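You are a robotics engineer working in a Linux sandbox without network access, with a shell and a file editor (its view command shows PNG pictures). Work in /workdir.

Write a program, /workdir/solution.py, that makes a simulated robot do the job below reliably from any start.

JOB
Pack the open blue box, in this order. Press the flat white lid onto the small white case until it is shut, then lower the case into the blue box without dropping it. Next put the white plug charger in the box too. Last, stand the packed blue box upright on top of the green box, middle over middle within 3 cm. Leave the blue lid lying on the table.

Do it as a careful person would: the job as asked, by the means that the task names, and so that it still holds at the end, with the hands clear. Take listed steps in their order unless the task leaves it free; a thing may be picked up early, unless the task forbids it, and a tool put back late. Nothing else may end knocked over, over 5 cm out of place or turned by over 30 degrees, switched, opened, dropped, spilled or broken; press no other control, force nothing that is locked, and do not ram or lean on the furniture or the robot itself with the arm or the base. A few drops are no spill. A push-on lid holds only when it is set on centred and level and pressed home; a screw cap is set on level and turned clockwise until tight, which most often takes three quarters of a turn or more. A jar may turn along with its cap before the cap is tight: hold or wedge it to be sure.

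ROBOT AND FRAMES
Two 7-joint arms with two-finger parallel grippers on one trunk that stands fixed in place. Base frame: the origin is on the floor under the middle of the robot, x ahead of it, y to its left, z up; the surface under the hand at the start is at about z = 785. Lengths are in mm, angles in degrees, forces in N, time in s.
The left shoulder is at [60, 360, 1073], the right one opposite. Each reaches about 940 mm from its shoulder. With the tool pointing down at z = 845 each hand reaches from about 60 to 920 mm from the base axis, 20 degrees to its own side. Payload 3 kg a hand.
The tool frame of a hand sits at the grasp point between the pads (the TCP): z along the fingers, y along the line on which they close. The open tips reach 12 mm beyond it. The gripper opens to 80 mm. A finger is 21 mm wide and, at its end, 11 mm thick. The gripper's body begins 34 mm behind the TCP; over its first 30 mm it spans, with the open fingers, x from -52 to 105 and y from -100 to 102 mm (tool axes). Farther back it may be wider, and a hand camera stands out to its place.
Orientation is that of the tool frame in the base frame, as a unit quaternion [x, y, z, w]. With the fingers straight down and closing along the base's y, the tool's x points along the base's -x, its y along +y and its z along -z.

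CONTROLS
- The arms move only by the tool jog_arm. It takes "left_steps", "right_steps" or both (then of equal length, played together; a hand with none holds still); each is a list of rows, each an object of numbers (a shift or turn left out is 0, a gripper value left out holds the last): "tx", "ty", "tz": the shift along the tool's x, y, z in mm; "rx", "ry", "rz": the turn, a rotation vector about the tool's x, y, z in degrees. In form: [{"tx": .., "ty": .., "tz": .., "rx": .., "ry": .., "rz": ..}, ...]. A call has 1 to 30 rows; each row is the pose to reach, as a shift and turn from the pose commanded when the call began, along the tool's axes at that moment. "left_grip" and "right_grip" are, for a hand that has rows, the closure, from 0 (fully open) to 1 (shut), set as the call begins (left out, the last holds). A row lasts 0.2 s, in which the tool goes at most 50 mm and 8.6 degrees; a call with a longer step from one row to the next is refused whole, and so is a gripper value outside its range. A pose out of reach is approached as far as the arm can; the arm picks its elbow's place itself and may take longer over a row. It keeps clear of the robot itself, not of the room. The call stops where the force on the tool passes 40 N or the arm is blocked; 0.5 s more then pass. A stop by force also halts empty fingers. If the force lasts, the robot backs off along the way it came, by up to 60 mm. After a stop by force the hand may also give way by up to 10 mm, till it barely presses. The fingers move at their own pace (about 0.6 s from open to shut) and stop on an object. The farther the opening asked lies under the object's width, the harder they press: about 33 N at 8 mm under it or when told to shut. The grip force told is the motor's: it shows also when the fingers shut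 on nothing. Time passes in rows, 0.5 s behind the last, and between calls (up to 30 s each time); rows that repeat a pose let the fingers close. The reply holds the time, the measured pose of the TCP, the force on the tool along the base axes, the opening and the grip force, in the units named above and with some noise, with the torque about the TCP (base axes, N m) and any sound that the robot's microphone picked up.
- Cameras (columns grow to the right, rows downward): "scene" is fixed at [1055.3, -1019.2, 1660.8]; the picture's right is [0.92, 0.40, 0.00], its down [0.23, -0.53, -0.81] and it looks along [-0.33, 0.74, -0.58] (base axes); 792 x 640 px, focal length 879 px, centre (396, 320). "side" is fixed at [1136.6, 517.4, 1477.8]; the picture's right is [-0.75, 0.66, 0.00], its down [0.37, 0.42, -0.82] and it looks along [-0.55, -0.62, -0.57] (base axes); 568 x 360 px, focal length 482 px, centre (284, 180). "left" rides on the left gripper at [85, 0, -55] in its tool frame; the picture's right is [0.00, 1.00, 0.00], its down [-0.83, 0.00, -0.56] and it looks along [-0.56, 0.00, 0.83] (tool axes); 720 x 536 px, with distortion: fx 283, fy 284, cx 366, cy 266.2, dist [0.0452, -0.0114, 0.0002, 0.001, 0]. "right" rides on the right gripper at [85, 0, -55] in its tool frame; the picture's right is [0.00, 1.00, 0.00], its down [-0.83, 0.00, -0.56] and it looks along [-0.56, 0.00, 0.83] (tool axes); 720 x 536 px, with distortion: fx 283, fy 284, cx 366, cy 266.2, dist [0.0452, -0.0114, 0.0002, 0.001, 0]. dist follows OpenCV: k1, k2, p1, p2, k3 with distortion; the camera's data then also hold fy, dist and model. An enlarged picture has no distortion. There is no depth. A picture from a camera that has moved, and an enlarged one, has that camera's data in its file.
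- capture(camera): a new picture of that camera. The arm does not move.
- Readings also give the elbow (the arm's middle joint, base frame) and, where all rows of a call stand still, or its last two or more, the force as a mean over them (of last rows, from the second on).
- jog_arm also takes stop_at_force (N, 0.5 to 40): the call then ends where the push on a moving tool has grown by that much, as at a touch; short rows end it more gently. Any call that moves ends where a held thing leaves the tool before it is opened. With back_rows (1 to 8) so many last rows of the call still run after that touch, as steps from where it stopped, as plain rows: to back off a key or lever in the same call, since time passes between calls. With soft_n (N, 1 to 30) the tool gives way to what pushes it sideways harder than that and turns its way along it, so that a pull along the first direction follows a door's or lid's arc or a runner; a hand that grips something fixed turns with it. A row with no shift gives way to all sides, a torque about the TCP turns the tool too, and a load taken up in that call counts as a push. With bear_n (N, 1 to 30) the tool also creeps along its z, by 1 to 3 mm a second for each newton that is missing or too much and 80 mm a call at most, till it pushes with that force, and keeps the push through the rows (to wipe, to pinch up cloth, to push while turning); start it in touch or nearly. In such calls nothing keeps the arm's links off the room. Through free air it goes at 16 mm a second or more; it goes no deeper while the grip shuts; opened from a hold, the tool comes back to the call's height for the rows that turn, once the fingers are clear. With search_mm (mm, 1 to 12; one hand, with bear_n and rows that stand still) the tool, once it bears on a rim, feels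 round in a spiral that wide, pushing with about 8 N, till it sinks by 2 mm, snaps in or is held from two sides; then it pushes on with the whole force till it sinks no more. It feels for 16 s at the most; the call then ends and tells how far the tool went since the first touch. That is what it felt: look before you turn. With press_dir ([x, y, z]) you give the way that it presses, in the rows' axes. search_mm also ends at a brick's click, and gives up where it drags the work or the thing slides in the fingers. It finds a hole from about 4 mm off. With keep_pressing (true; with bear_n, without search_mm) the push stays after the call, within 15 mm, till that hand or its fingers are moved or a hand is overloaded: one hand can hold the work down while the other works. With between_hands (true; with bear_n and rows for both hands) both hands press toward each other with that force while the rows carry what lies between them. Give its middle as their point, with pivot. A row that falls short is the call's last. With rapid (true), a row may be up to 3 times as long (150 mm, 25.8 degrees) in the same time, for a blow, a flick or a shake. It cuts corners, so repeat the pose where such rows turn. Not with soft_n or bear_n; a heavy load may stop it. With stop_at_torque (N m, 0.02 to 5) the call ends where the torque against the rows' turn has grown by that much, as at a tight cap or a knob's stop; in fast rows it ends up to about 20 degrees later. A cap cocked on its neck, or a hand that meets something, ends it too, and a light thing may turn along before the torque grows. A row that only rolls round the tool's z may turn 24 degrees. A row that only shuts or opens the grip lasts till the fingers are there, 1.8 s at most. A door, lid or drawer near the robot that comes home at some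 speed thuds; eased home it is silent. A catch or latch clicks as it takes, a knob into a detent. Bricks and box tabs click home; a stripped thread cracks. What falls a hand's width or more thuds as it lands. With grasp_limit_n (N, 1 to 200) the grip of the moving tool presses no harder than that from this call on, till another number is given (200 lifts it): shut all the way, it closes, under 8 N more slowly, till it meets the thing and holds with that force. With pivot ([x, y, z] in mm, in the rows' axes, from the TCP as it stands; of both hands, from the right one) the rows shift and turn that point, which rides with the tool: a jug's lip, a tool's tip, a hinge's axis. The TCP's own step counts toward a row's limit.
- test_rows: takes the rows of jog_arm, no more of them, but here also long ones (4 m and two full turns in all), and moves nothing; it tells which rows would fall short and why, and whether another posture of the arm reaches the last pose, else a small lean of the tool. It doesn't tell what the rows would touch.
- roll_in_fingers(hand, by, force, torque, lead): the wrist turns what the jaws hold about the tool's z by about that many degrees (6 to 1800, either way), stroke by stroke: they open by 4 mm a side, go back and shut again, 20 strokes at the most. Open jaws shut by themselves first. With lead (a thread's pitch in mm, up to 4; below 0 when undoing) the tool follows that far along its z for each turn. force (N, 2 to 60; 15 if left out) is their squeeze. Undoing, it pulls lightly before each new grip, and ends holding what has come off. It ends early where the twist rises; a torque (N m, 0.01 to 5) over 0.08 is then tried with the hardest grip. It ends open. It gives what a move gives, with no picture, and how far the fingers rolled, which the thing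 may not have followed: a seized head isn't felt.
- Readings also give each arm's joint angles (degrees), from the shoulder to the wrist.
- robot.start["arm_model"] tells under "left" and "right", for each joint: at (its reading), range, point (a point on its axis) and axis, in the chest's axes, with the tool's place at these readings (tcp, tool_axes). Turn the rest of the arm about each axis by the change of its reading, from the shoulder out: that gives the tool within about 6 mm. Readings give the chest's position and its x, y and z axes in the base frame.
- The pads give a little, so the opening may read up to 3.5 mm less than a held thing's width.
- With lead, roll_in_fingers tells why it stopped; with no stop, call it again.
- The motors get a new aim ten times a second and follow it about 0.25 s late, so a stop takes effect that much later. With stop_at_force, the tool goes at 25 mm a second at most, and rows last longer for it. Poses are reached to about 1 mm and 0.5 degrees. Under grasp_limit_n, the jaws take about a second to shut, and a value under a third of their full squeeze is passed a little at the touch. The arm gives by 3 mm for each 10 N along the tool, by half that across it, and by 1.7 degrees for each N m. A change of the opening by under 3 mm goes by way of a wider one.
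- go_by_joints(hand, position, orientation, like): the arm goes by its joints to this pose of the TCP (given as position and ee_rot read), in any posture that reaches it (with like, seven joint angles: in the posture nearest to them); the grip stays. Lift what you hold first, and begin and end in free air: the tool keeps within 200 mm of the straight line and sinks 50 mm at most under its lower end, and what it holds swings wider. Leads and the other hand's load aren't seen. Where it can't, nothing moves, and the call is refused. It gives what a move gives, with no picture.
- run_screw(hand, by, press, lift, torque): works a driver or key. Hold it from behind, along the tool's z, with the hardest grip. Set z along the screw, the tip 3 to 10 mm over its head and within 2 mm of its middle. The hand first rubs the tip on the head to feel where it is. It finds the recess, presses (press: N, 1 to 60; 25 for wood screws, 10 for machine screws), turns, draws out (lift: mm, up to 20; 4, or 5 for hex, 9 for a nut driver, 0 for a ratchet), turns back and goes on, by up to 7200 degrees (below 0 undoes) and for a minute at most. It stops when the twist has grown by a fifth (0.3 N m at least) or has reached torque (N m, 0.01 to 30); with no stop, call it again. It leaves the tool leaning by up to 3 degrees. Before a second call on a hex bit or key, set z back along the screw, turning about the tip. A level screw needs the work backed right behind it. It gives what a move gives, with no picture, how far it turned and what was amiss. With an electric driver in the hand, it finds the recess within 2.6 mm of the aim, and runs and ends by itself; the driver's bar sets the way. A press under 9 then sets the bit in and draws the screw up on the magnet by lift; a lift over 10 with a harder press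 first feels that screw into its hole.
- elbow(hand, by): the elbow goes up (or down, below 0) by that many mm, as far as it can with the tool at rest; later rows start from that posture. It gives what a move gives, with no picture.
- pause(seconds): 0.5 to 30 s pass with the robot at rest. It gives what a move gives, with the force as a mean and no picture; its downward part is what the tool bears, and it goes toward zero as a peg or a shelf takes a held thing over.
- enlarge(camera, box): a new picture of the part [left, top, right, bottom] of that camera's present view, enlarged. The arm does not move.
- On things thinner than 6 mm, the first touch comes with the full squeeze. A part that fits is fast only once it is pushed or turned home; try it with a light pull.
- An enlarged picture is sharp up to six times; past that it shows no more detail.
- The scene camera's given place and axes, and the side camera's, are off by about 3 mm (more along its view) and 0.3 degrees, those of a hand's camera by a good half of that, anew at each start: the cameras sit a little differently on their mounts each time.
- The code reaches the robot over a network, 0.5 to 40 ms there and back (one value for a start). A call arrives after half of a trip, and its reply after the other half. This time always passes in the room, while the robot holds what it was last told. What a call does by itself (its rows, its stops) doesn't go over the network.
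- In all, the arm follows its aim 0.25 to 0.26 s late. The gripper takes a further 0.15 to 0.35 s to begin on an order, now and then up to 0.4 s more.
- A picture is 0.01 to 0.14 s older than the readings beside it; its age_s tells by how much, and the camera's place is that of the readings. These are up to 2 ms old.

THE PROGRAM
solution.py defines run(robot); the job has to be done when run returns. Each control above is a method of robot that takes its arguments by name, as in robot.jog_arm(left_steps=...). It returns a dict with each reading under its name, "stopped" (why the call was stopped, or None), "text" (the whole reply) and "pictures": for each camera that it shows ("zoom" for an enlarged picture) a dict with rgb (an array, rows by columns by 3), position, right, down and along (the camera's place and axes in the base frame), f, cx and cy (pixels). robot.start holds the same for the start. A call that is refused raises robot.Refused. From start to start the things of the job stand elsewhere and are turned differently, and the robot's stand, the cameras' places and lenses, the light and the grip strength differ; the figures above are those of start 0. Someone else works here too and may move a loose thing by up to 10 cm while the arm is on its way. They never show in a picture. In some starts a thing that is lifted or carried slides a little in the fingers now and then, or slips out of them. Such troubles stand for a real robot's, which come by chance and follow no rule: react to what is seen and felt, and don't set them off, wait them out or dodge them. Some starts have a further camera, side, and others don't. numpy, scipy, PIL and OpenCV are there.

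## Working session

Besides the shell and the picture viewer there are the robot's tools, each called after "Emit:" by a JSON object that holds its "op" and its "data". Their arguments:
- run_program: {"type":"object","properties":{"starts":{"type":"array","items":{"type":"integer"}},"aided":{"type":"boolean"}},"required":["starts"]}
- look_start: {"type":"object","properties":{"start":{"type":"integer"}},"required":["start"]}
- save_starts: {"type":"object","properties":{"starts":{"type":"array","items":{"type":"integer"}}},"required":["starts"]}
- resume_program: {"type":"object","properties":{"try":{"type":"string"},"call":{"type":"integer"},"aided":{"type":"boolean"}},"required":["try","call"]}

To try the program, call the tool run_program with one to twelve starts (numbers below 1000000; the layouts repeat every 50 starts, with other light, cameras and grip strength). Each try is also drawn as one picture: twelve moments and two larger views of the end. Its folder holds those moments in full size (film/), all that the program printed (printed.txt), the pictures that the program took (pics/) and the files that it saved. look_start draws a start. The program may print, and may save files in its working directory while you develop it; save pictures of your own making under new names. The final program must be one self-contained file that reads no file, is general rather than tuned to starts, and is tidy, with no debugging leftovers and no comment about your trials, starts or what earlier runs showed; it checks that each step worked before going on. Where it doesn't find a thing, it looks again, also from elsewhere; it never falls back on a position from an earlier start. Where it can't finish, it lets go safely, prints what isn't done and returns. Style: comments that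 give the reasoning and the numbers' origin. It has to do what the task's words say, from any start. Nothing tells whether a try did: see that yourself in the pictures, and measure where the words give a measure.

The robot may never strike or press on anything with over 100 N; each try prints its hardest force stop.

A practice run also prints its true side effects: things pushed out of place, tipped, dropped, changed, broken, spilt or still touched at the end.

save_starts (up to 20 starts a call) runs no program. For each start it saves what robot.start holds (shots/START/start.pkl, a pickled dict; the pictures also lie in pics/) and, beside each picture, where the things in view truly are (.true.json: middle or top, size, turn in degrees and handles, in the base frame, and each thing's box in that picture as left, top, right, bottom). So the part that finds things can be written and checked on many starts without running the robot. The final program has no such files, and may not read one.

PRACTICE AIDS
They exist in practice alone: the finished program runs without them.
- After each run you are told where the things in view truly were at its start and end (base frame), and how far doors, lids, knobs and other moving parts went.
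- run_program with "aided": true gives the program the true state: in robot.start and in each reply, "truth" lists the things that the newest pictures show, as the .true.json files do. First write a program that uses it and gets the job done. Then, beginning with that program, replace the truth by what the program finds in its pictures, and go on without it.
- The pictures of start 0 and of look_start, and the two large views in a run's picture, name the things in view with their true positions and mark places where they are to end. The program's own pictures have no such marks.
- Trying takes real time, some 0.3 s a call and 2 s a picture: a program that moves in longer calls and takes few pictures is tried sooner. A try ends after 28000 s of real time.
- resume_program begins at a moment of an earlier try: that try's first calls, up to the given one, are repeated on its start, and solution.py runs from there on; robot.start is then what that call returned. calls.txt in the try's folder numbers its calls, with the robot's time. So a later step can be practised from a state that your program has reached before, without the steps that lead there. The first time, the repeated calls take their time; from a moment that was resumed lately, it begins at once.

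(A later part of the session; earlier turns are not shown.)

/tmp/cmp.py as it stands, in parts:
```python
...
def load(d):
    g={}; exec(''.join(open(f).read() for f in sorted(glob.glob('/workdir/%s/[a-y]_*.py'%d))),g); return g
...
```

```bash
cd /workdir && sed -n 820,1200p solution.py
```

```text
def fallen_grasps(name, awkward):
    """By the lid, 33 mm from the middle; best with half of the lean before it is stood up."""
    _, width, height = KINDS[name].size
    for lean, half in grid(range(-55 if awkward else 5, 66, 10), (0, 180)):
        tool = frame((33, 0, height - 16), pitch=lean) @ frame(yaw=half) @ DOWN
        yield Grasp(abs(lean if awkward else lean - 45), tool, width, width + SPARE)


def pinch_grasps(name, awkward):
    """Across a small thing, from above."""
    length, width, height = KINDS[name].size
    # With more lean the lid shows against the grey floor, and the charger stays high in the box.
    most = 10 if name in FLAT else 30
    styles = [(lean, 0, 0, 0) for lean in range(-most, most + 1, 10)]
    if awkward:
        styles = grid(range(-55, 56, 5), (-1, 0, 1), (-1, 0, 1), (0,) if name == "lid" else (0, 10))
        styles = [style for style in styles if style[2] or not style[3]]  # no roll without a side
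    # The fingers reach 18 mm down a thing (12 down the shut case, which is to go deep into the
    # box), but keep 2.2 mm off the table.
    tips = max(height - (12 if name == "shut case" else 18), 2.2)
    for yaw in range(0, 360, 180 if name == "charger" else 90):           # never on the pins
        across, face = (length, width) if yaw % 180 else (width, length - 2 * KINDS[name].ahead)
        for lean, along, side, roll in styles:
            # Off the middle, the pads stay 13 mm from the face's end and the near finger 6 away.
            offset = (along * (face / 2 - 13), side * (34 - across / 2), 0)
            tool = frame(offset, pitch=lean, roll=-side * roll) @ DOWN
            opening = 80 if side else min(across + SPARE, 80)
            tool[2, 3] = tips - apply(tool, np.vstack(finger_points(opening)))[:, 2].min()
            cost = abs(lean) + 12 * abs(along) + 25 * abs(side) + 2 * roll
            yield Grasp(cost, frame(yaw=yaw) @ tool, across, opening)
            if name == "shut case" and cost == 0:             # in the box the jaws cannot open wide
                yield Grasp(30, frame(yaw=yaw) @ tool, across, across + RELEASE)


@functools.cache
def grasps(name, awkward):
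    """The ways to take a thing, the best first.  A leaning hand reaches further, but costs more.

    The awkward ways only serve to bring a thing nearer: the hand leans further, or also
    sideways, or stands off to one side so that the far finger draws the thing in.
    """
    if name == "box":
        found = wall_grasps()
    else:
        found = (fallen_grasps if name in FALLS else pinch_grasps)(name, awkward)
    return sorted(found, key=lambda grasp: grasp.cost)


@functools.cache
def touches(name):
    """The ways to hold the shut fingertips 4.5 mm over the middle of a flat thing's top."""
    found, tips, spot = [], np.vstack(finger_points(0)), (0, 0, KINDS[name].size[2] + 4.5)
    for yaw, lean, roll in grid(range(0, 360, 20), range(-50, 51, 10), range(-20, 21, 10)):
        tool = frame((0, 0, 0), yaw, lean, roll) @ DOWN
        points = apply(tool, tips)
        lowest = points[points[:, 2] < points[:, 2].min() + 1].mean(axis=0)
        found.append(Grasp(abs(lean) + abs(roll), moved(tool, *(spot - lowest)), 0, 0))
    return sorted(found, key=lambda grasp: grasp.cost)


def picks(name, things, arms, ways):
    """Yields those ways that an arm can take where the thing is now, as (cost, arm, grasp)."""
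    tools = things[name] @ np.array([grasp.tool for grasp in ways])
    for i, hand in np.argwhere(np.array([arm.slack(tools) for arm in arms]).T >= MARGIN):
        arm, grasp, tool = arms[hand], ways[i], tools[i]
        cost = grasp.cost + burden(arm, tool, grasp.opening, things)
        if cost < BARRED:                      # a hand that is there already is preferred
            way = min(apart(arm.pose, tool), 100) / 15 + angle(arm.pose, tool) / 20
            yield cost + way, arm, grasp


def places(name, things, grasp):
    """Where the job wants a thing: each as a cost and the tool's pose for this grasp."""
    base = things[BASES.get(name, name)]
    if name in FALLS:                          # back on its foot, where it lies
        goals = [(0, frame(yaw=yaw) @ inv(FALLS[name])) for yaw in range(0, 360, 30)]
    elif name == "lid":
        goals = [(0, frame((0, 0, LID_SEAT), yaw)) for yaw in (0, 180)]
    elif name == "box":                        # squared with the green box if the wrist allows
        goals = [(25 * bool(yaw % 90), frame((0, 0, KINDS["green box"].size[2]), yaw))
                 for yaw in range(0, 360, 30)]
    elif name == "shut case":                  # lengthwise in one half of the box
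        goals = [(0, frame((x, 0, BOX_FLOOR), yaw)) for x in (35, -35) for yaw in (0, 180)]
    else:                                      # level, and as deep as the hand's belly allows
        lean = np.degrees(np.arccos(min(-grasp.tool[2, 2], 1)))
        z = KINDS["box"].size[2] - sink(lean) - grasp.tool[2, 3]
        spots = grid((-40, -30, -20, 20, 30, 40), (0, 180))
        goals = [(0, frame((x, 0, z), yaw)) for x, yaw in spots]
    return [(cost, base @ goal @ grasp.tool) for cost, goal in goals]


def best_place(name, arm, grasp, start, options, things):
    """The cheapest of the options for a thing that comes from the tool pose start: (cost, pose)."""
    best, others, twist = (np.inf, None), without(things, name), arm.wrist(start)[1]
    for cost, tool in options:
        cost += abs(arm.wrist(tool)[1] - twist) / 15
        if cost < best[0]:
            cost += burden(arm, tool, grasp.width + RELEASE, others)
        if cost < best[0]:
            goal = tool @ inv(grasp.tool)
            carriers = [BASES[name]] if name in ("lid", "box") and goal[2, 3] > TABLE + 30 else []
            room = clearance(apply(goal, foot_points(name)), without(others, *carriers))
            cost += tightness(room, 12)
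        if cost < best[0]:
            best = (cost, tool)
    return best


def best_move(name, things, ways, options):
    """The cheapest pair of one of the ways to pick a thing up and one of its options(grasp)."""
    best, least = None, BARRED
    for cost, arm, grasp in ways:
        if cost < least:
            start = things[name] @ grasp.tool
            more, place = best_place(name, arm, grasp, start, options(grasp), things)
            if cost + more < least:
                best, least = Move(cost + more, name, arm, grasp, place), cost + more
    return best


def job_move(name, things, arms):
    """The best move that takes a thing where the job wants it, or None."""
    return best_move(name, things, picks(name, things, arms, grasps(name, False)),
                     functools.partial(places, name, things))


def sliding_move(name, things, arms):
    """A move that draws a flat thing 50 mm nearer if the fingers cannot get round it, or None."""
    if name not in FLAT or any(picks(name, things, arms, grasps(name, True))):
        return None
    return best_move(name, things, picks(name, things, arms, touches(name)), lambda grasp: [
        (abs(turn) / 3, moved(things[name] @ grasp.tool, *apply(frame(yaw=turn), (-50, 0, 0))))
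        for turn in range(-60, 61, 30)])


def difficulty(name, things, arms):
    """The cost of the job's move.

    If there is none, each thing that is wanting counts, so that half a remedy shows as a gain:
    a grasp, a way to put the thing down, a hold on it or on its base.
    """
    move = job_move(name, things, arms)
    if move:
        return move.cost
    upright = [(0, arm, grasp) for arm in arms for grasp in grasps(name, False) if grasp.cost < 5]
    given = [any(picks(name, things, arms, grasps(name, False))),
             best_move(name, things, upright, functools.partial(places, name, things))]
    given += [any(picks(other, things, arms, grasps(other, True)))
              for other in (name, BASES.get(name)) if other in MOVABLE]
    return BARRED * (1 + sum(not need for need in given))


def free_spots(name, things, arms, views):
    """Places on bare table for a thing, as (cost, x, y): near, roomy and in reach of both arms."""
    others, radius, found = without(things, name), np.hypot(*KINDS[name].size[:2]) / 2, []
    for x, y in grid(range(340, 821, 40), range(-360, 361, 40)):
        disc = np.vstack([ring(2 * r, 2 * r, r, TABLE) for r in (radius / 3, radius)]) + (x, y, 0)
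        room = clearance(disc, others)
        wood = np.max([view.at("wood", disc) for view in views], axis=0) > 0.5
        own = outside(disc, name, things[name]) < 15
        if room > 10 and (wood | own).mean() > 0.9:
            # An upright hand reaches 800 mm from its shoulder.
            beyond = sum(max(0, np.hypot(*(arm.shoulder[:2] - (x, y))) - 740) for arm in arms)
            found.append((apart(frame((x, y, 0)), things[name]) / 8 + max(0, 110 - room) / 2
                          + beyond / (8 if name == "box" else 2), x, y))
    return sorted(found)[:25]


def moves_aside(name, things, ways, spots):
    """Yields moves that set a thing down at the free spots, turned each way."""
    for (cost, x, y), yaw in itertools.product(spots, range(0, 180, 30)):
        move = best_move(name, things, ways, lambda grasp: [
            (cost, frame((x, y, TABLE), yaw + half) @ grasp.tool) for half in (0, 180)])
        if move:
            yield move


def helping_move(name, things, arms, views):
    """A move of one of the job's own things that brings this one's move nearer, or None."""
    now = difficulty(name, things, arms)
    best, least = None, now
    for helper in MOVABLE:
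        if helper not in things or helper in contents(things) or least < BARRED:
            continue
        # Of another thing, ask first whether it would help at all to have it out of the way.
        if (helper not in (name, BASES.get(name))
                and difficulty(name, without(things, helper), arms) >= now):
            continue
        # There are thousands of such moves: a few of the cheapest are enough to choose from.
        ways = itertools.islice(picks(helper, things, arms, grasps(helper, True)), 40)
        ways = sorted(ways, key=lambda way: way[0])[:8]
        moves, good = moves_aside(helper, things, ways, free_spots(helper, things, arms, views)), 0
        for move in itertools.islice(moves, 60):
            after = shifted(things, helper, move.place @ inv(move.grasp.tool))
            cost = difficulty(name, after, arms)
            if move.cost + cost < least:
                best, least = move, move.cost + cost
            good += cost < now
            if good >= (10 if least < BARRED else 30):
                break
    return best


# ---------------------------------------------------------------------------- looking

class Eyes:
    """The cameras, and where they have shown the things to be."""

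    def __init__(self, robot, arms):
        self.robot, self.arms = robot, {arm.hand: arm for arm in arms}
        self.things = {}                       # name: pose; for a load, where it was taken from
        self.views = {}                        # the newest whole picture of each camera
        self.mounts = {}                       # a hand's camera in its tool frame
        self.too_high = dict.fromkeys(self.arms, 0.0)         # that camera's error in height
        self.doubted = set()                   # things that a close look has missed
        for camera, picture in robot.start["pictures"].items():
            self.views[camera] = View(picture, None, self.hiders(camera))
            if camera in self.arms:
                self.mounts[camera] = Camera(picture).carried(inv(self.arms[camera].pose))

    def hiders(self, camera):
        return [part for hand, arm in self.arms.items() for part in arm.hiders(hand == camera)]

    def put(self, name, pose):
        """Notes where a thing is.  The shut case is in one of its forms only."""
        things = without(self.things, *FORMS) if name in FORMS else self.things
        self.things = shifted(things, name, pose)

    def capture(self, cameras):
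        for camera in cameras:
            picture = self.robot.capture(camera=camera)["pictures"][camera]
            self.views[camera] = View(picture, self.views[camera].wood, self.hiders(camera))
        return [self.views[camera] for camera in cameras]

    def zoom(self, camera, name, pose, hiders):
        """An enlarged picture of a thing, with room for it to be well off the pose."""
        place = self.views[camera]
        if camera in self.arms:
            place = self.mounts[camera].carried(self.arms[camera].pose)
        spare = (15 + KINDS[name].size[0] / 5) * np.vstack([np.eye(3), -np.eye(3)])
        points = apply(pose, KINDS[name].outline)[:, None] + spare
        reply = self.robot.enlarge(camera=camera, box=place.box_round(points.reshape(-1, 3)))
        return View(reply["pictures"]["zoom"], self.views[camera].wood, hiders)

    def measure(self, name, arm):
        """Measures a thing from close by with a hand's camera; tells whether it is still there."""
        kind, guess, hiders = name, self.things[name], self.hiders(arm.hand)
        if name == "shut case" and name in contents(self.things):
            kind, guess = "lid", moved(guess, z=LID_HOME)     # in the box only its lid shows well
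        if arm.load:
            hiders.append(cover(arm.load, arm.held()))
        view = self.zoom(arm.hand, kind, guess, hiders)
        pose, edges = standing(kind, moved(guess, z=self.too_high[arm.hand]), view)
        if edges < SURE:
            self.doubted.add(name)
            return False
        self.doubted.discard(name)
        # A small thing's height is known better than it is seen, so the error is the camera's:
        # about 2 mm by the task sheet, and hardly over 5.
        if name != "box":
            self.too_high[arm.hand] = np.clip(pose[2, 3] - guess[2, 3], -5, 5)
        pose = pins_forward(pose, view) if name == "charger" else pose
        self.put(name, moved(pose, z=self.things[name][2, 3] - pose[2, 3]))
        return True

    def check_hold(self, arm, name):
        """Measures how a white thing sits in the hand now; tells whether it shows there."""
        guess = moved(arm.held(), z=self.too_high[arm.hand])
        play = IN_HAND @ np.kron(np.eye(2), arm.pose[:3, :3].T)
        slid = [nudged(guess, sign * play[way]) for way in (2, 4, 0) for sign in (1, -1)]
        pose, edges = best_refined(name, [guess] + slid, self.zoom(arm.hand, name, guess, ()), play)
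        if edges > SURE:
            pose = moved(pose, z=-self.too_high[arm.hand])
            arm.grasp = arm.grasp._replace(tool=inv(pose) @ arm.pose)
        return edges > SURE

    def in_box(self, name, arm):
        """About where a white thing lies in the box, seen from above; None if it is not there."""
        box, floor = self.things["box"], self.things["box"][2, 3] + BOX_FLOOR
        others = [cover(other, self.things[other])
                  for other in contents(self.things) if other != name]
        view = self.zoom(arm.hand, "box", box, self.hiders(arm.hand) + others)
        mouth = np.zeros_like(view.open)
        view.fill(mouth, apply(box, BOX_RIM * (0.9, 0.9, 1)), 1)
        view.open *= mouth
        for pixel, pixels in sorted(view.blobs("pale"), key=lambda blob: -blob[1]):
            point = view.on_level(pixel, floor + KINDS[name].size[2])
            # The charger's smallest face has 860 square mm, and half of it may be hidden.
            if point is None or pixels * (view.depth(point) / view.f) ** 2 < 430:
                continue
            pose = frame((point[0], point[1], floor), heading(box[:, 0]))
            if name == "charger":
                return pose
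            # Unless its lid shows on top, the case has fallen over, and its top is 34 mm lower.
            lid, edges = standing("lid", moved(pose, z=LID_HOME + self.too_high[arm.hand]), view)
            return moved(lid, z=floor - lid[2, 3]) if edges > SURE else moved(pose, z=-34)
        return None

    def search(self, name, others, rivals=()):
        """Seeks a thing in the newest pictures, on the table or on another; tells if found."""
        views = list(self.views.values())
        found = [pose for pose in candidates(name, views) if all(
            outside(pose[:3, 3], *other) > 0 for other in others.items())]
        found = [pose for pose in found if agreement(name, pose, views) > 0.1]
        for support in ("green box", "box lid"):
            if name in MOVABLE and support in others:
                found += [pose for pose in candidates(name, views, top_of(support, others[support]))
                          if outside(pose[:3, 3], support, others[support]) < 0
                          and agreement(name, pose, views) > 0.1]
        found = sorted(found, key=lambda pose: -agreement(name, pose, views))[:4]
        if name == "lid" and "case" in others:
            found.append(moved(others["case"], z=LID_SEAT + 2))
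        for pose in found:
            pose = self.identified(name, pose, rivals) if KINDS[name].colour == "white" else pose
            if pose is not None:
                if name == "box" and angle(pose, self.things.get(name, pose)) > 90:
                    pose = moved(pose, yaw=180)                # its contents keep their ends
                self.put(name, pose)
                return True
        return False

    def identified(self, name, guess, rivals):
        """The small white things look much alike from afar: compares them in enlarged pictures."""
        cameras = sorted(self.views, key=lambda one: -np.prod(match(name, guess, self.views[one])))
        for camera in cameras[:2]:
            view = self.zoom(camera, name, guess, self.hiders(camera))
            pose, edges = standing(name, guess, view)
            better = max([standing(rival, pose, view)[1] for rival in rivals], default=0)
            if better > max(edges, PLAIN):     # it is plainly something else
                break
            proof = PLAIN if name in FALLS else SURE          # the unlikely takes more proof
            if edges > max(better, proof) and match(name, pose, view)[1] > 0.5:
                pose = pins_forward(pose, view) if name == "charger" else pose
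                return moved(pose, z=guess[2, 3] - pose[2, 3])
        return None

    def survey(self, names):
        """Checks that things are where they were, seeks the others; returns those not found."""
        views = list(self.views.values())
        gone = [name for name in names if name not in self.things.keys() - self.doubted
                or agreement(name, self.things[name], views) < 0.3]
        for name in ("box", "green box"):      # so large a thing may agree though it has been moved
            if name in names and name not in gone:
                self.put(name, fit(name, self.things[name], views))
        for name in list(gone):
            forms = FORMS if name in FORMS else (name,)
            alike = {*forms, *(other for other in FLAT if name in FLAT and other in gone)}
            others = without(self.things, *gone, *forms)
            if any(self.search(form, others, alike - {form}) for form in forms):
                self.doubted.discard(name)
                gone.remove(name)
        return gone

    def find_bystanders(self):
        """The things that are only to be kept clear of.  The stop button leads to its grey box."""
        self.search("box lid", self.things)
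        if self.search("button", self.things):
            views = list(self.views.values())
            self.put("button box", fit("button box", self.things["button"], views, any_yaw=True))


# ---------------------------------------------------------------------------- the job

STEPS = {"lid": "press the lid onto the case", "shut case": "lower the case into the blue box",
         "charger": "put the charger in the blue box", "box": "stand the blue box on the green box"}
OVER = 25.0                # hand and load pass this far over things: a load may have slid down
CENTRED = 15.0             # half of what the job allows; the other half is for the cameras
# Where the lid is tried: twice as measured, then round about, in steps of the play that it has.
SEATINGS = 1.5 * np.array([(0, 0), (0, 0), (1, 0), (-1, 0), (0, 1), (0, -1),
                           (1, 1), (-1, -1), (1, -1), (-1, 1)])
# Where the left hand looks for what is missing, as x, y and turn: far, near, and across the table.
LOOKOUTS = ((720, 150, 0), (420, 150, 0), (650, 300, -100))
PATIENCE = 12              # fresh attempts before the job is given up


class Job:
    def __init__(self, robot):
        self.robot, self.arms = robot, [Arm(robot, hand) for hand in ("left", "right")]
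        self.eyes = Eyes(robot, self.arms)
        self.shut = self.lowered = False       # what was felt of the case: its snap, its landing
```

```bash
cd /workdir && sed -n 1200,1560p solution.py
```

```text
    @property
    def things(self):
        return self.eyes.things

    def pending(self):
        """The things that have yet to go to their places, in the job's order."""
        box, green = self.things.get("box"), self.things.get("green box")
        packed = contents(self.things)
        stacked = (box is not None and green is not None and box[2, 3] > TABLE + 40
                   and apart(box, green) < CENTRED)
        # A case that has slipped into the box is lowered anew, if the fingers can get at it.
        cased = "shut case" in packed and (
            self.lowered or not job_move("shut case", self.things, self.arms))
        done = (self.shut, cased, "charger" in packed, stacked)
        return [name for name, is_done in zip(STEPS, done) if not is_done]

    def loose(self):
        """The job's things that are neither in the box nor in a hand."""
        names = ["green box", "box", *(["shut case"] if self.shut else ["case", "lid"]), "charger"]
        loads = ["shut case" if arm.load in FALLS else arm.load for arm in self.arms]
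        return [name for name in names if name not in contents(self.things) + loads]

    # ---- moving things

    def travel(self, arm, tool):
        """Up, across at the least height that clears everything on the way, and down to a pose."""
        things, level = without(self.things, arm.load), TABLE
        for pose in [arm.aim] + arm.path(arm.aim, tool, 25):
            points = np.vstack([apply(pose, hand_points(round(arm.opening))), arm.forearm(pose)])
            if arm.load:
                foot = apply(pose @ inv(arm.grasp.tool), foot_points(arm.load))
                points = np.vstack([points, foot])
            # A load stays low.  An empty hand clears even the box, which someone may have moved.
            floor = np.full(len(points), TABLE + (15 if arm.load else 85))
            for name, other in things.items():
                floor = np.maximum(floor, top_of(name, other) * (outside(points, name, other) < 20))
            level = max(level, pose[2, 3] + (floor - points[:, 2]).max() + OVER)
        step = 25 if arm.load else 45          # a row allows 50 mm; a load goes at half that pace
        if level > arm.aim[2, 3] + 1:
            arm.go(moved(arm.aim, z=level - arm.aim[2, 3]), step)
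        arm.go(moved(tool, z=max(level - tool[2, 3], 0)), step)
        if level > tool[2, 3] + 1 and arm.lower(tool):
            arm.give_up(tool, f"the {arm.hand} hand met something on its way down")

    def make_way(self, worker=None):
        """Sends the arms to rest, except one that is to work and still has its elbow up."""
        for arm in self.arms:
            if arm is not worker or abs(arm.joints[2]) > 45:      # the third joint swings the elbow
                arm.go_to_rest()

    def approach(self, move):
        """Looks at a thing from close by, and comes over it.

        Returns the tool's pose for the grasp, or None if the move must be planned anew.
        """
        name, arm, grasp = move.name, move.arm, move.grasp
        self.make_way(arm)
        planned = self.things[name] @ grasp.tool
        arm.open_to(grasp.opening)
        self.travel(arm, moved(planned, z=60))
        if not self.eyes.measure(name, arm):
            arm.give_up(planned, f"the {name} is not where it was")
        halves = (0,) if name in FALLS else (0, 180)          # the others grip alike both ways
        tool = min((self.things[name] @ frame(yaw=half) @ grasp.tool for half in halves),
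                   key=lambda pose: angle(pose, planned))
        if (apart(tool, planned) > 20 or angle(tool, planned) > 20
                or burden(arm, tool, grasp.opening, self.things) == np.inf):
            return None
        arm.go(moved(tool, z=40))
        return tool

    def take(self, move):
        """Grips a thing; False if the move must be planned anew."""
        name, arm, grasp, tool = move.name, move.arm, move.grasp, self.approach(move)
        if tool is None:
            return False
        if arm.lower(tool):
            if arm.pose[2, 3] > tool[2, 3] + 2:
                arm.give_up(tool, f"the fingers met something on their way to the {name}")
            arm.go(moved(tool, z=1))           # that was the table
        arm.open_to(0)
        if abs(arm.opening - grasp.width) > 3.5:              # the pads give by that much at most
            arm.open_to(grasp.opening)
            arm.give_up(tool, f"the fingers missed the {name}")
        pose = self.things[name]
        if name != "box":                      # the fingers have drawn it to their middle
            pose = moved(pose, *(tool[:2, 1] * (tool[:2, 1] @ (tool - pose)[:2, 3])))
        arm.load, arm.grasp = name, grasp._replace(tool=inv(pose) @ tool)
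        return True

    def slide(self, move):
        """Draws a flat thing along under the fingertips, which hold it better than the table."""
        name, arm = move.name, move.arm
        shift = (move.place - self.things[name] @ move.grasp.tool)[:3, 3]
        tool = self.approach(move)
        if tool is not None:
            if not arm.lower(tool, beyond=8):
                arm.give_up(tool, f"the fingertips missed the {name}")
            arm.drag(shift)
            arm.go(moved(arm.aim, z=60))
            self.eyes.put(name, moved(self.things[name], *shift))
            if not self.eyes.measure(name, arm):
                arm.give_up(tool, f"the {name} did not follow the fingertips")

    def fetch(self, name):
        """Grips a thing so that it can go to its place, and returns the arm that holds it.

        Where reach or room do not allow that, one of the job's own things is shifted first.
        """
        for _ in range(10):
            direct = job_move(name, self.things, self.arms)
            views = list(self.eyes.views.values())
            move = direct or helping_move(name, self.things, self.arms, views)
            if move is None:
                move = sliding_move(name, self.things, self.arms)
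                if move is None:
                    break
                self.slide(move)
            elif self.take(move):
                if direct:
                    return move.arm
                self.set_down(move.arm, move.place)
        raise Setback(f"no way was found to move the {name}")

    def place(self, arm):
        """The tool's pose that brings the load where the job wants it, by all that is known now."""
        options = places(arm.load, self.things, arm.grasp)
        tool = best_place(arm.load, arm, arm.grasp, arm.pose, options, self.things)[1]
        if tool is None:
            raise Setback(f"the {arm.load} cannot go to its place as it is held")
        return tool

    def let_go(self, arm, level):
        """Opens and withdraws, and notes that the load now stands on this level."""
        name, pose, arm.load = arm.load, arm.held(), None
        self.eyes.put(name, frame((pose[0, 3], pose[1, 3], level), heading(pose[:, 0])))
        arm.open_to(arm.opening + RELEASE)
        arm.go(moved(arm.aim, z=60))

    def set_down(self, arm, tool):
        """Stands the load on the table, and lets go only once the table bears it."""
        name = arm.load
        self.travel(arm, moved(tool, z=OVER))
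        if not arm.lower(tool, beyond=8):
            arm.lower(moved(arm.aim, z=TABLE + 12 - arm.aim[2, 3]))
        if arm.pose[2, 3] > tool[2, 3] + 15:
            arm.give_up(tool, f"the {name} did not come down on the table")
        self.let_go(arm, TABLE)
        self.eyes.measure(name, arm)

    def put_down(self, arm):
        """Stands the load on a free spot, or else where it came from."""
        name, views = arm.load, self.eyes.capture(list(self.eyes.views))
        self.eyes.survey(self.loose())
        spots = free_spots(name, self.things, self.arms, views)
        options = [(cost, frame((x, y, TABLE), yaw) @ arm.grasp.tool)
                   for cost, x, y in spots for yaw in range(0, 360, 30)]
        tool = best_place(name, arm, arm.grasp, arm.pose, options, self.things)[1]
        self.set_down(arm, self.things[name] @ arm.grasp.tool if tool is None else tool)

    def stand_up(self, name):
        """Takes the fallen case by its lid and stands it on its foot again."""
        arm = self.fetch(name)
        tool = self.place(arm)
        self.rename(arm, "shut case", inv(FALLS[name]))
        self.set_down(arm, tool)

    def rename(self, arm, name, change):
        """The load counts as another thing from now on; change is its old frame in the new one."""
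        self.eyes.things = {**without(self.things, arm.load), name: self.things[arm.load]}
        arm.load, arm.grasp = name, arm.grasp._replace(tool=change @ arm.grasp.tool)

    def look_into_box(self, name, arms):
        """Brings a hand's camera over the box; gives the thing's pose in there, or None."""
        def effort(way):
            arm, tool = way
            return angle(arm.pose, tool) + 10 * max(0, -arm.slack(tool))

        # 45 mm past the middle and 95 over the rim, the camera has the whole floor in its view.
        tools = [self.things["box"] @ frame((0, 0, 192), yaw, lean) @ DOWN @ frame((-45, 0, 0))
                 for yaw in (0, 90, 180, 270) for lean in (0, 15, -15)]
        arm, tool = min(itertools.product(arms, tools), key=effort)
        self.make_way(arm)
        self.travel(arm, tool)
        self.eyes.measure("box", arm)
        return self.eyes.in_box(name, arm)

    # ---- the steps

    def shut_case(self):
        """Sets the lid on the case and presses it home.

        The lid goes over the rim only within 1.5 mm, so lid and case are measured from one place
        by one camera, whose errors then cancel.  On the rim it stays 4.5 mm too high, so it is
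        pressed only where it has come down by more than half of that.
        """
        arm = self.fetch("lid")
        for offset in SEATINGS:
            tool = self.place(arm)
            back = -tool[:2, 0] / np.hypot(*tool[:2, 0])
            self.travel(arm, moved(tool, *(15 * back), 55))   # there the lid hides little of it
            if not self.eyes.measure("case", arm):
                raise Setback("the case is not where it was")
            if not self.eyes.check_hold(arm, "lid"):
                raise Setback("the lid does not show in the hand")
            tool = moved(self.place(arm), *apply(frame(yaw=heading(back)), (*offset, 0)))
            arm.go(moved(tool, z=12))
            arm.lower(tool, beyond=4, force=2)
            if arm.pose[2, 3] < tool[2, 3] + 2.3 and self.press_home(arm):
                self.shut, self.eyes.things = True, without(self.things, "case")
                self.rename(arm, "shut case", frame((0, 0, LID_HOME)))
                return self.let_go(arm, TABLE)
        raise Setback("the lid does not go onto the case")

    def press_home(self, arm):
        """Presses the lid till it snaps, at 10 to 15 N; with no snap, tries it with a pull."""
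        if "snap" in arm.heard or any("snap" in arm.press(force) for force in (15, 25, 35)):
            return True
        seat, grasp = arm.aim, arm.grasp
        arm.go(moved(seat, z=15))
        arm.grasp = grasp._replace(tool=frame((0, 0, LID_HOME)) @ grasp.tool)
        fast = self.eyes.check_hold(arm, "shut case")
        arm.grasp = grasp
        return fast and arm.lower(seat, beyond=4)

    def pack(self, name):
        """Puts the case or the charger into the box, and looks that it is there.

        The case is lowered till it stands.  The hand is wider than the box, so the flat charger
        can only be let go from as deep as the fingers reach, with the hand just over the rim.
        """
        arm = self.fetch(name)
        tool, box = self.place(arm), self.things["box"]
        # The fingers aim at a point 25 mm inside the box, with the load 30 mm over the rim.
        back = (25 + 30 + arm.grasp.tool[2, 3]) * tool[:3, 2] / tool[2, 2]
        target = apply(box, (0, 0, KINDS["box"].size[2] - 25))
        self.travel(arm, moved(tool, *(target + back - tool[:3, 3])))
        if not self.eyes.check_hold(arm, name):
            raise Setback(f"the {name} does not show in the hand")
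        if not self.eyes.measure("box", arm):
            raise Setback("the box is not where it was")
        for other in contents(self.things):
            self.eyes.measure(other, arm)
        tool = self.place(arm)
        arm.go(moved(tool, z=arm.aim[2, 3] - tool[2, 3]), 25)
        touched = arm.lower(tool, beyond=6 if name == "shut case" else 0)
        if arm.pose[2, 3] > tool[2, 3] + 8 or (name == "shut case" and not touched):
            arm.give_up(tool, f"the {name} did not come down in the box")
        taken_from = self.things[name]
        self.let_go(arm, box[2, 3] + BOX_FLOOR)
        if self.look_into_box(name, [arm]) is None:
            self.eyes.put(name, taken_from)
            raise Setback(f"the {name} does not show in the box")
        self.lowered |= name == "shut case"

    def stack(self):
        """Stands the box on the green one; the same cameras measure both, before and after."""
        arm = self.fetch("box")
        self.travel(arm, moved(self.place(arm), z=OVER))
        cameras = [camera for camera in self.eyes.views if camera != arm.hand]
        arm.grasp = arm.grasp._replace(tool=inv(self.both_boxes(arm.held(), cameras)) @ arm.pose)
        tool = self.place(arm)
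        self.travel(arm, moved(tool, z=OVER))
        if not arm.lower(tool, beyond=8):
            raise Setback("the green box does not bear the blue one")
        self.let_go(arm, top_of("green box", self.things["green box"]))
        self.make_way()
        self.eyes.put("box", self.both_boxes(self.things["box"], list(self.eyes.views)))
        if "box" in self.pending():
            raise Setback("the blue box is off the green one's middle")

    def both_boxes(self, guess, cameras):
        """Measures the green box anew, and returns the pose of the blue one near a guess."""
        views = self.eyes.capture(cameras)
        green, box = fit("green box", self.things["green box"], views), fit("box", guess, views)
        for name, pose in (("green box", green), ("box", box)):
            if agreement(name, pose, views) < 0.15:
                raise Setback(f"the {name} is not where it should be")
        self.eyes.put("green box", green)
        return box

    # ---- going on after a setback

    def clear_hands(self):
        """Sets any load down on the table, and takes both arms out of the cameras' way."""
        for arm in self.arms:
            if arm.load:
                arm.open_to(0)                 # a stop may have halted fingers that have lost it
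                self.put_down(arm)
        self.make_way()

    def take_stock(self):
        """Finds all loose things: from where the cameras are, in the box, and from other places."""
        missing = self.eyes.survey(self.loose())
        for name in ("shut case", "charger"):
            if name in missing and self.shut and "box" not in missing:
                pose = self.look_into_box(name, self.arms)
                if pose is not None:
                    self.eyes.put(name, pose)
                    missing.remove(name)
        for (x, y, yaw), arm in itertools.product(LOOKOUTS, self.arms):
            if missing:
                self.make_way(arm)
                self.travel(arm, frame((x, y * arm.side, 1080), yaw * arm.side) @ DOWN)
                self.eyes.capture(list(self.eyes.views))
                missing = self.eyes.survey(missing)
        self.eyes.find_bystanders()
        self.eyes.doubted.clear()              # what shows nowhere else gets another close look
        if missing:
            raise Setback("not found: " + ", ".join(missing))
        for name in FALLS.keys() & self.things.keys():
            self.stand_up(name)

    def work(self):
        """Does the steps that are still to do, in their order."""
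        self.take_stock()
        while self.pending():
            name = self.pending()[0]
            if name == "lid":
                self.shut_case()
            elif name == "box":
                self.stack()
            else:
                self.pack(name)

    def resume(self):
        self.clear_hands()
        self.eyes.capture(list(self.eyes.views))
        self.work()

    def unload(self):
        """The last resort: each load goes straight down till something bears it."""
        for arm in self.arms:
            if arm.load:
                arm.lower(moved(arm.aim, z=TABLE + 12 - arm.aim[2, 3]))
                self.let_go(arm, arm.held()[2, 3])
        self.make_way()

    def succeeds(self, action):
        try:
            action()
        except (Setback, self.robot.Refused) as trouble:
            print("Setback:", trouble)
            return False
        return True

    def run(self):
        if not any(self.succeeds(action) for action in [self.work] + [self.resume] * PATIENCE):
            if not self.succeeds(self.clear_hands):
                self.succeeds(self.unload)
        undone = [step for name, step in STEPS.items()
                  if name in self.pending() or name == "shut case" and not self.lowered]
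        print("Not done: " + "; ".join(undone) if undone else "Done.")


def run(robot):
    Job(robot).run()
```

```bash
cd /workdir && cat > m_final.py <<'E'
import json,glob,os,sys
import numpy as np
from PIL import Image, ImageDraw
green={40:(379,69),41:(554,232),42:(584,-14),43:(309,97),44:(672,-119),45:(364,57),46:(374,62),47:(560,-182),48:(537,48),49:(542,150)}
W=300
out=Image.new('RGB',(5*W,4*W))
for k,s in enumerate(green):
    d=f'runs/037_start{s}'
    zs=sorted(glob.glob(d+'/pics/*_zoom.png'))
    a=Image.open(zs[-2]).convert('RGB'); a.thumbnail((W,W))
    sc=sorted(glob.glob(d+'/pics/*_scene.png'))[-1]
    j=json.load(open(sc[:-3]+'json'))
    p=np.array([*green[s],905.])-np.array(j['position'])
    ax=np.array([j['right'],j['down'],j['along']])
    l=ax@p; u=j['cx']+j['f']*l[0]/l[2]; v=j['cy']+j['f']*l[1]/l[2]; r=160*j['f']/l[2]
    b=Image.open(sc).convert('RGB').crop((int(u-r),int(v-r),int(u+r),int(v+r))).resize((W,W),Image.LANCZOS)
    x,y=(k%5)*W,(k//5)*2*W
    out.paste(a,(x,y)); out.paste(b,(x,y+W))
    ImageDraw.Draw(out).text((x+4,y+4),str(s),fill=(255,0,0))
out.save('final_montage.png')
E
python m_final.py; cat runs/037_start40/pics/119_scene.json | head -c 600
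```

```text
{"position": [1090.1, -30.1, 1746.8], "right": [-0.3281, 0.9446, 0.0], "down": [0.7944, 0.2759, -0.5411], "along": [-0.5112, -0.1775, -0.8409], "f": 773.1, "cx": 396.0, "cy": 320.0, "age_s": 0.052}
```

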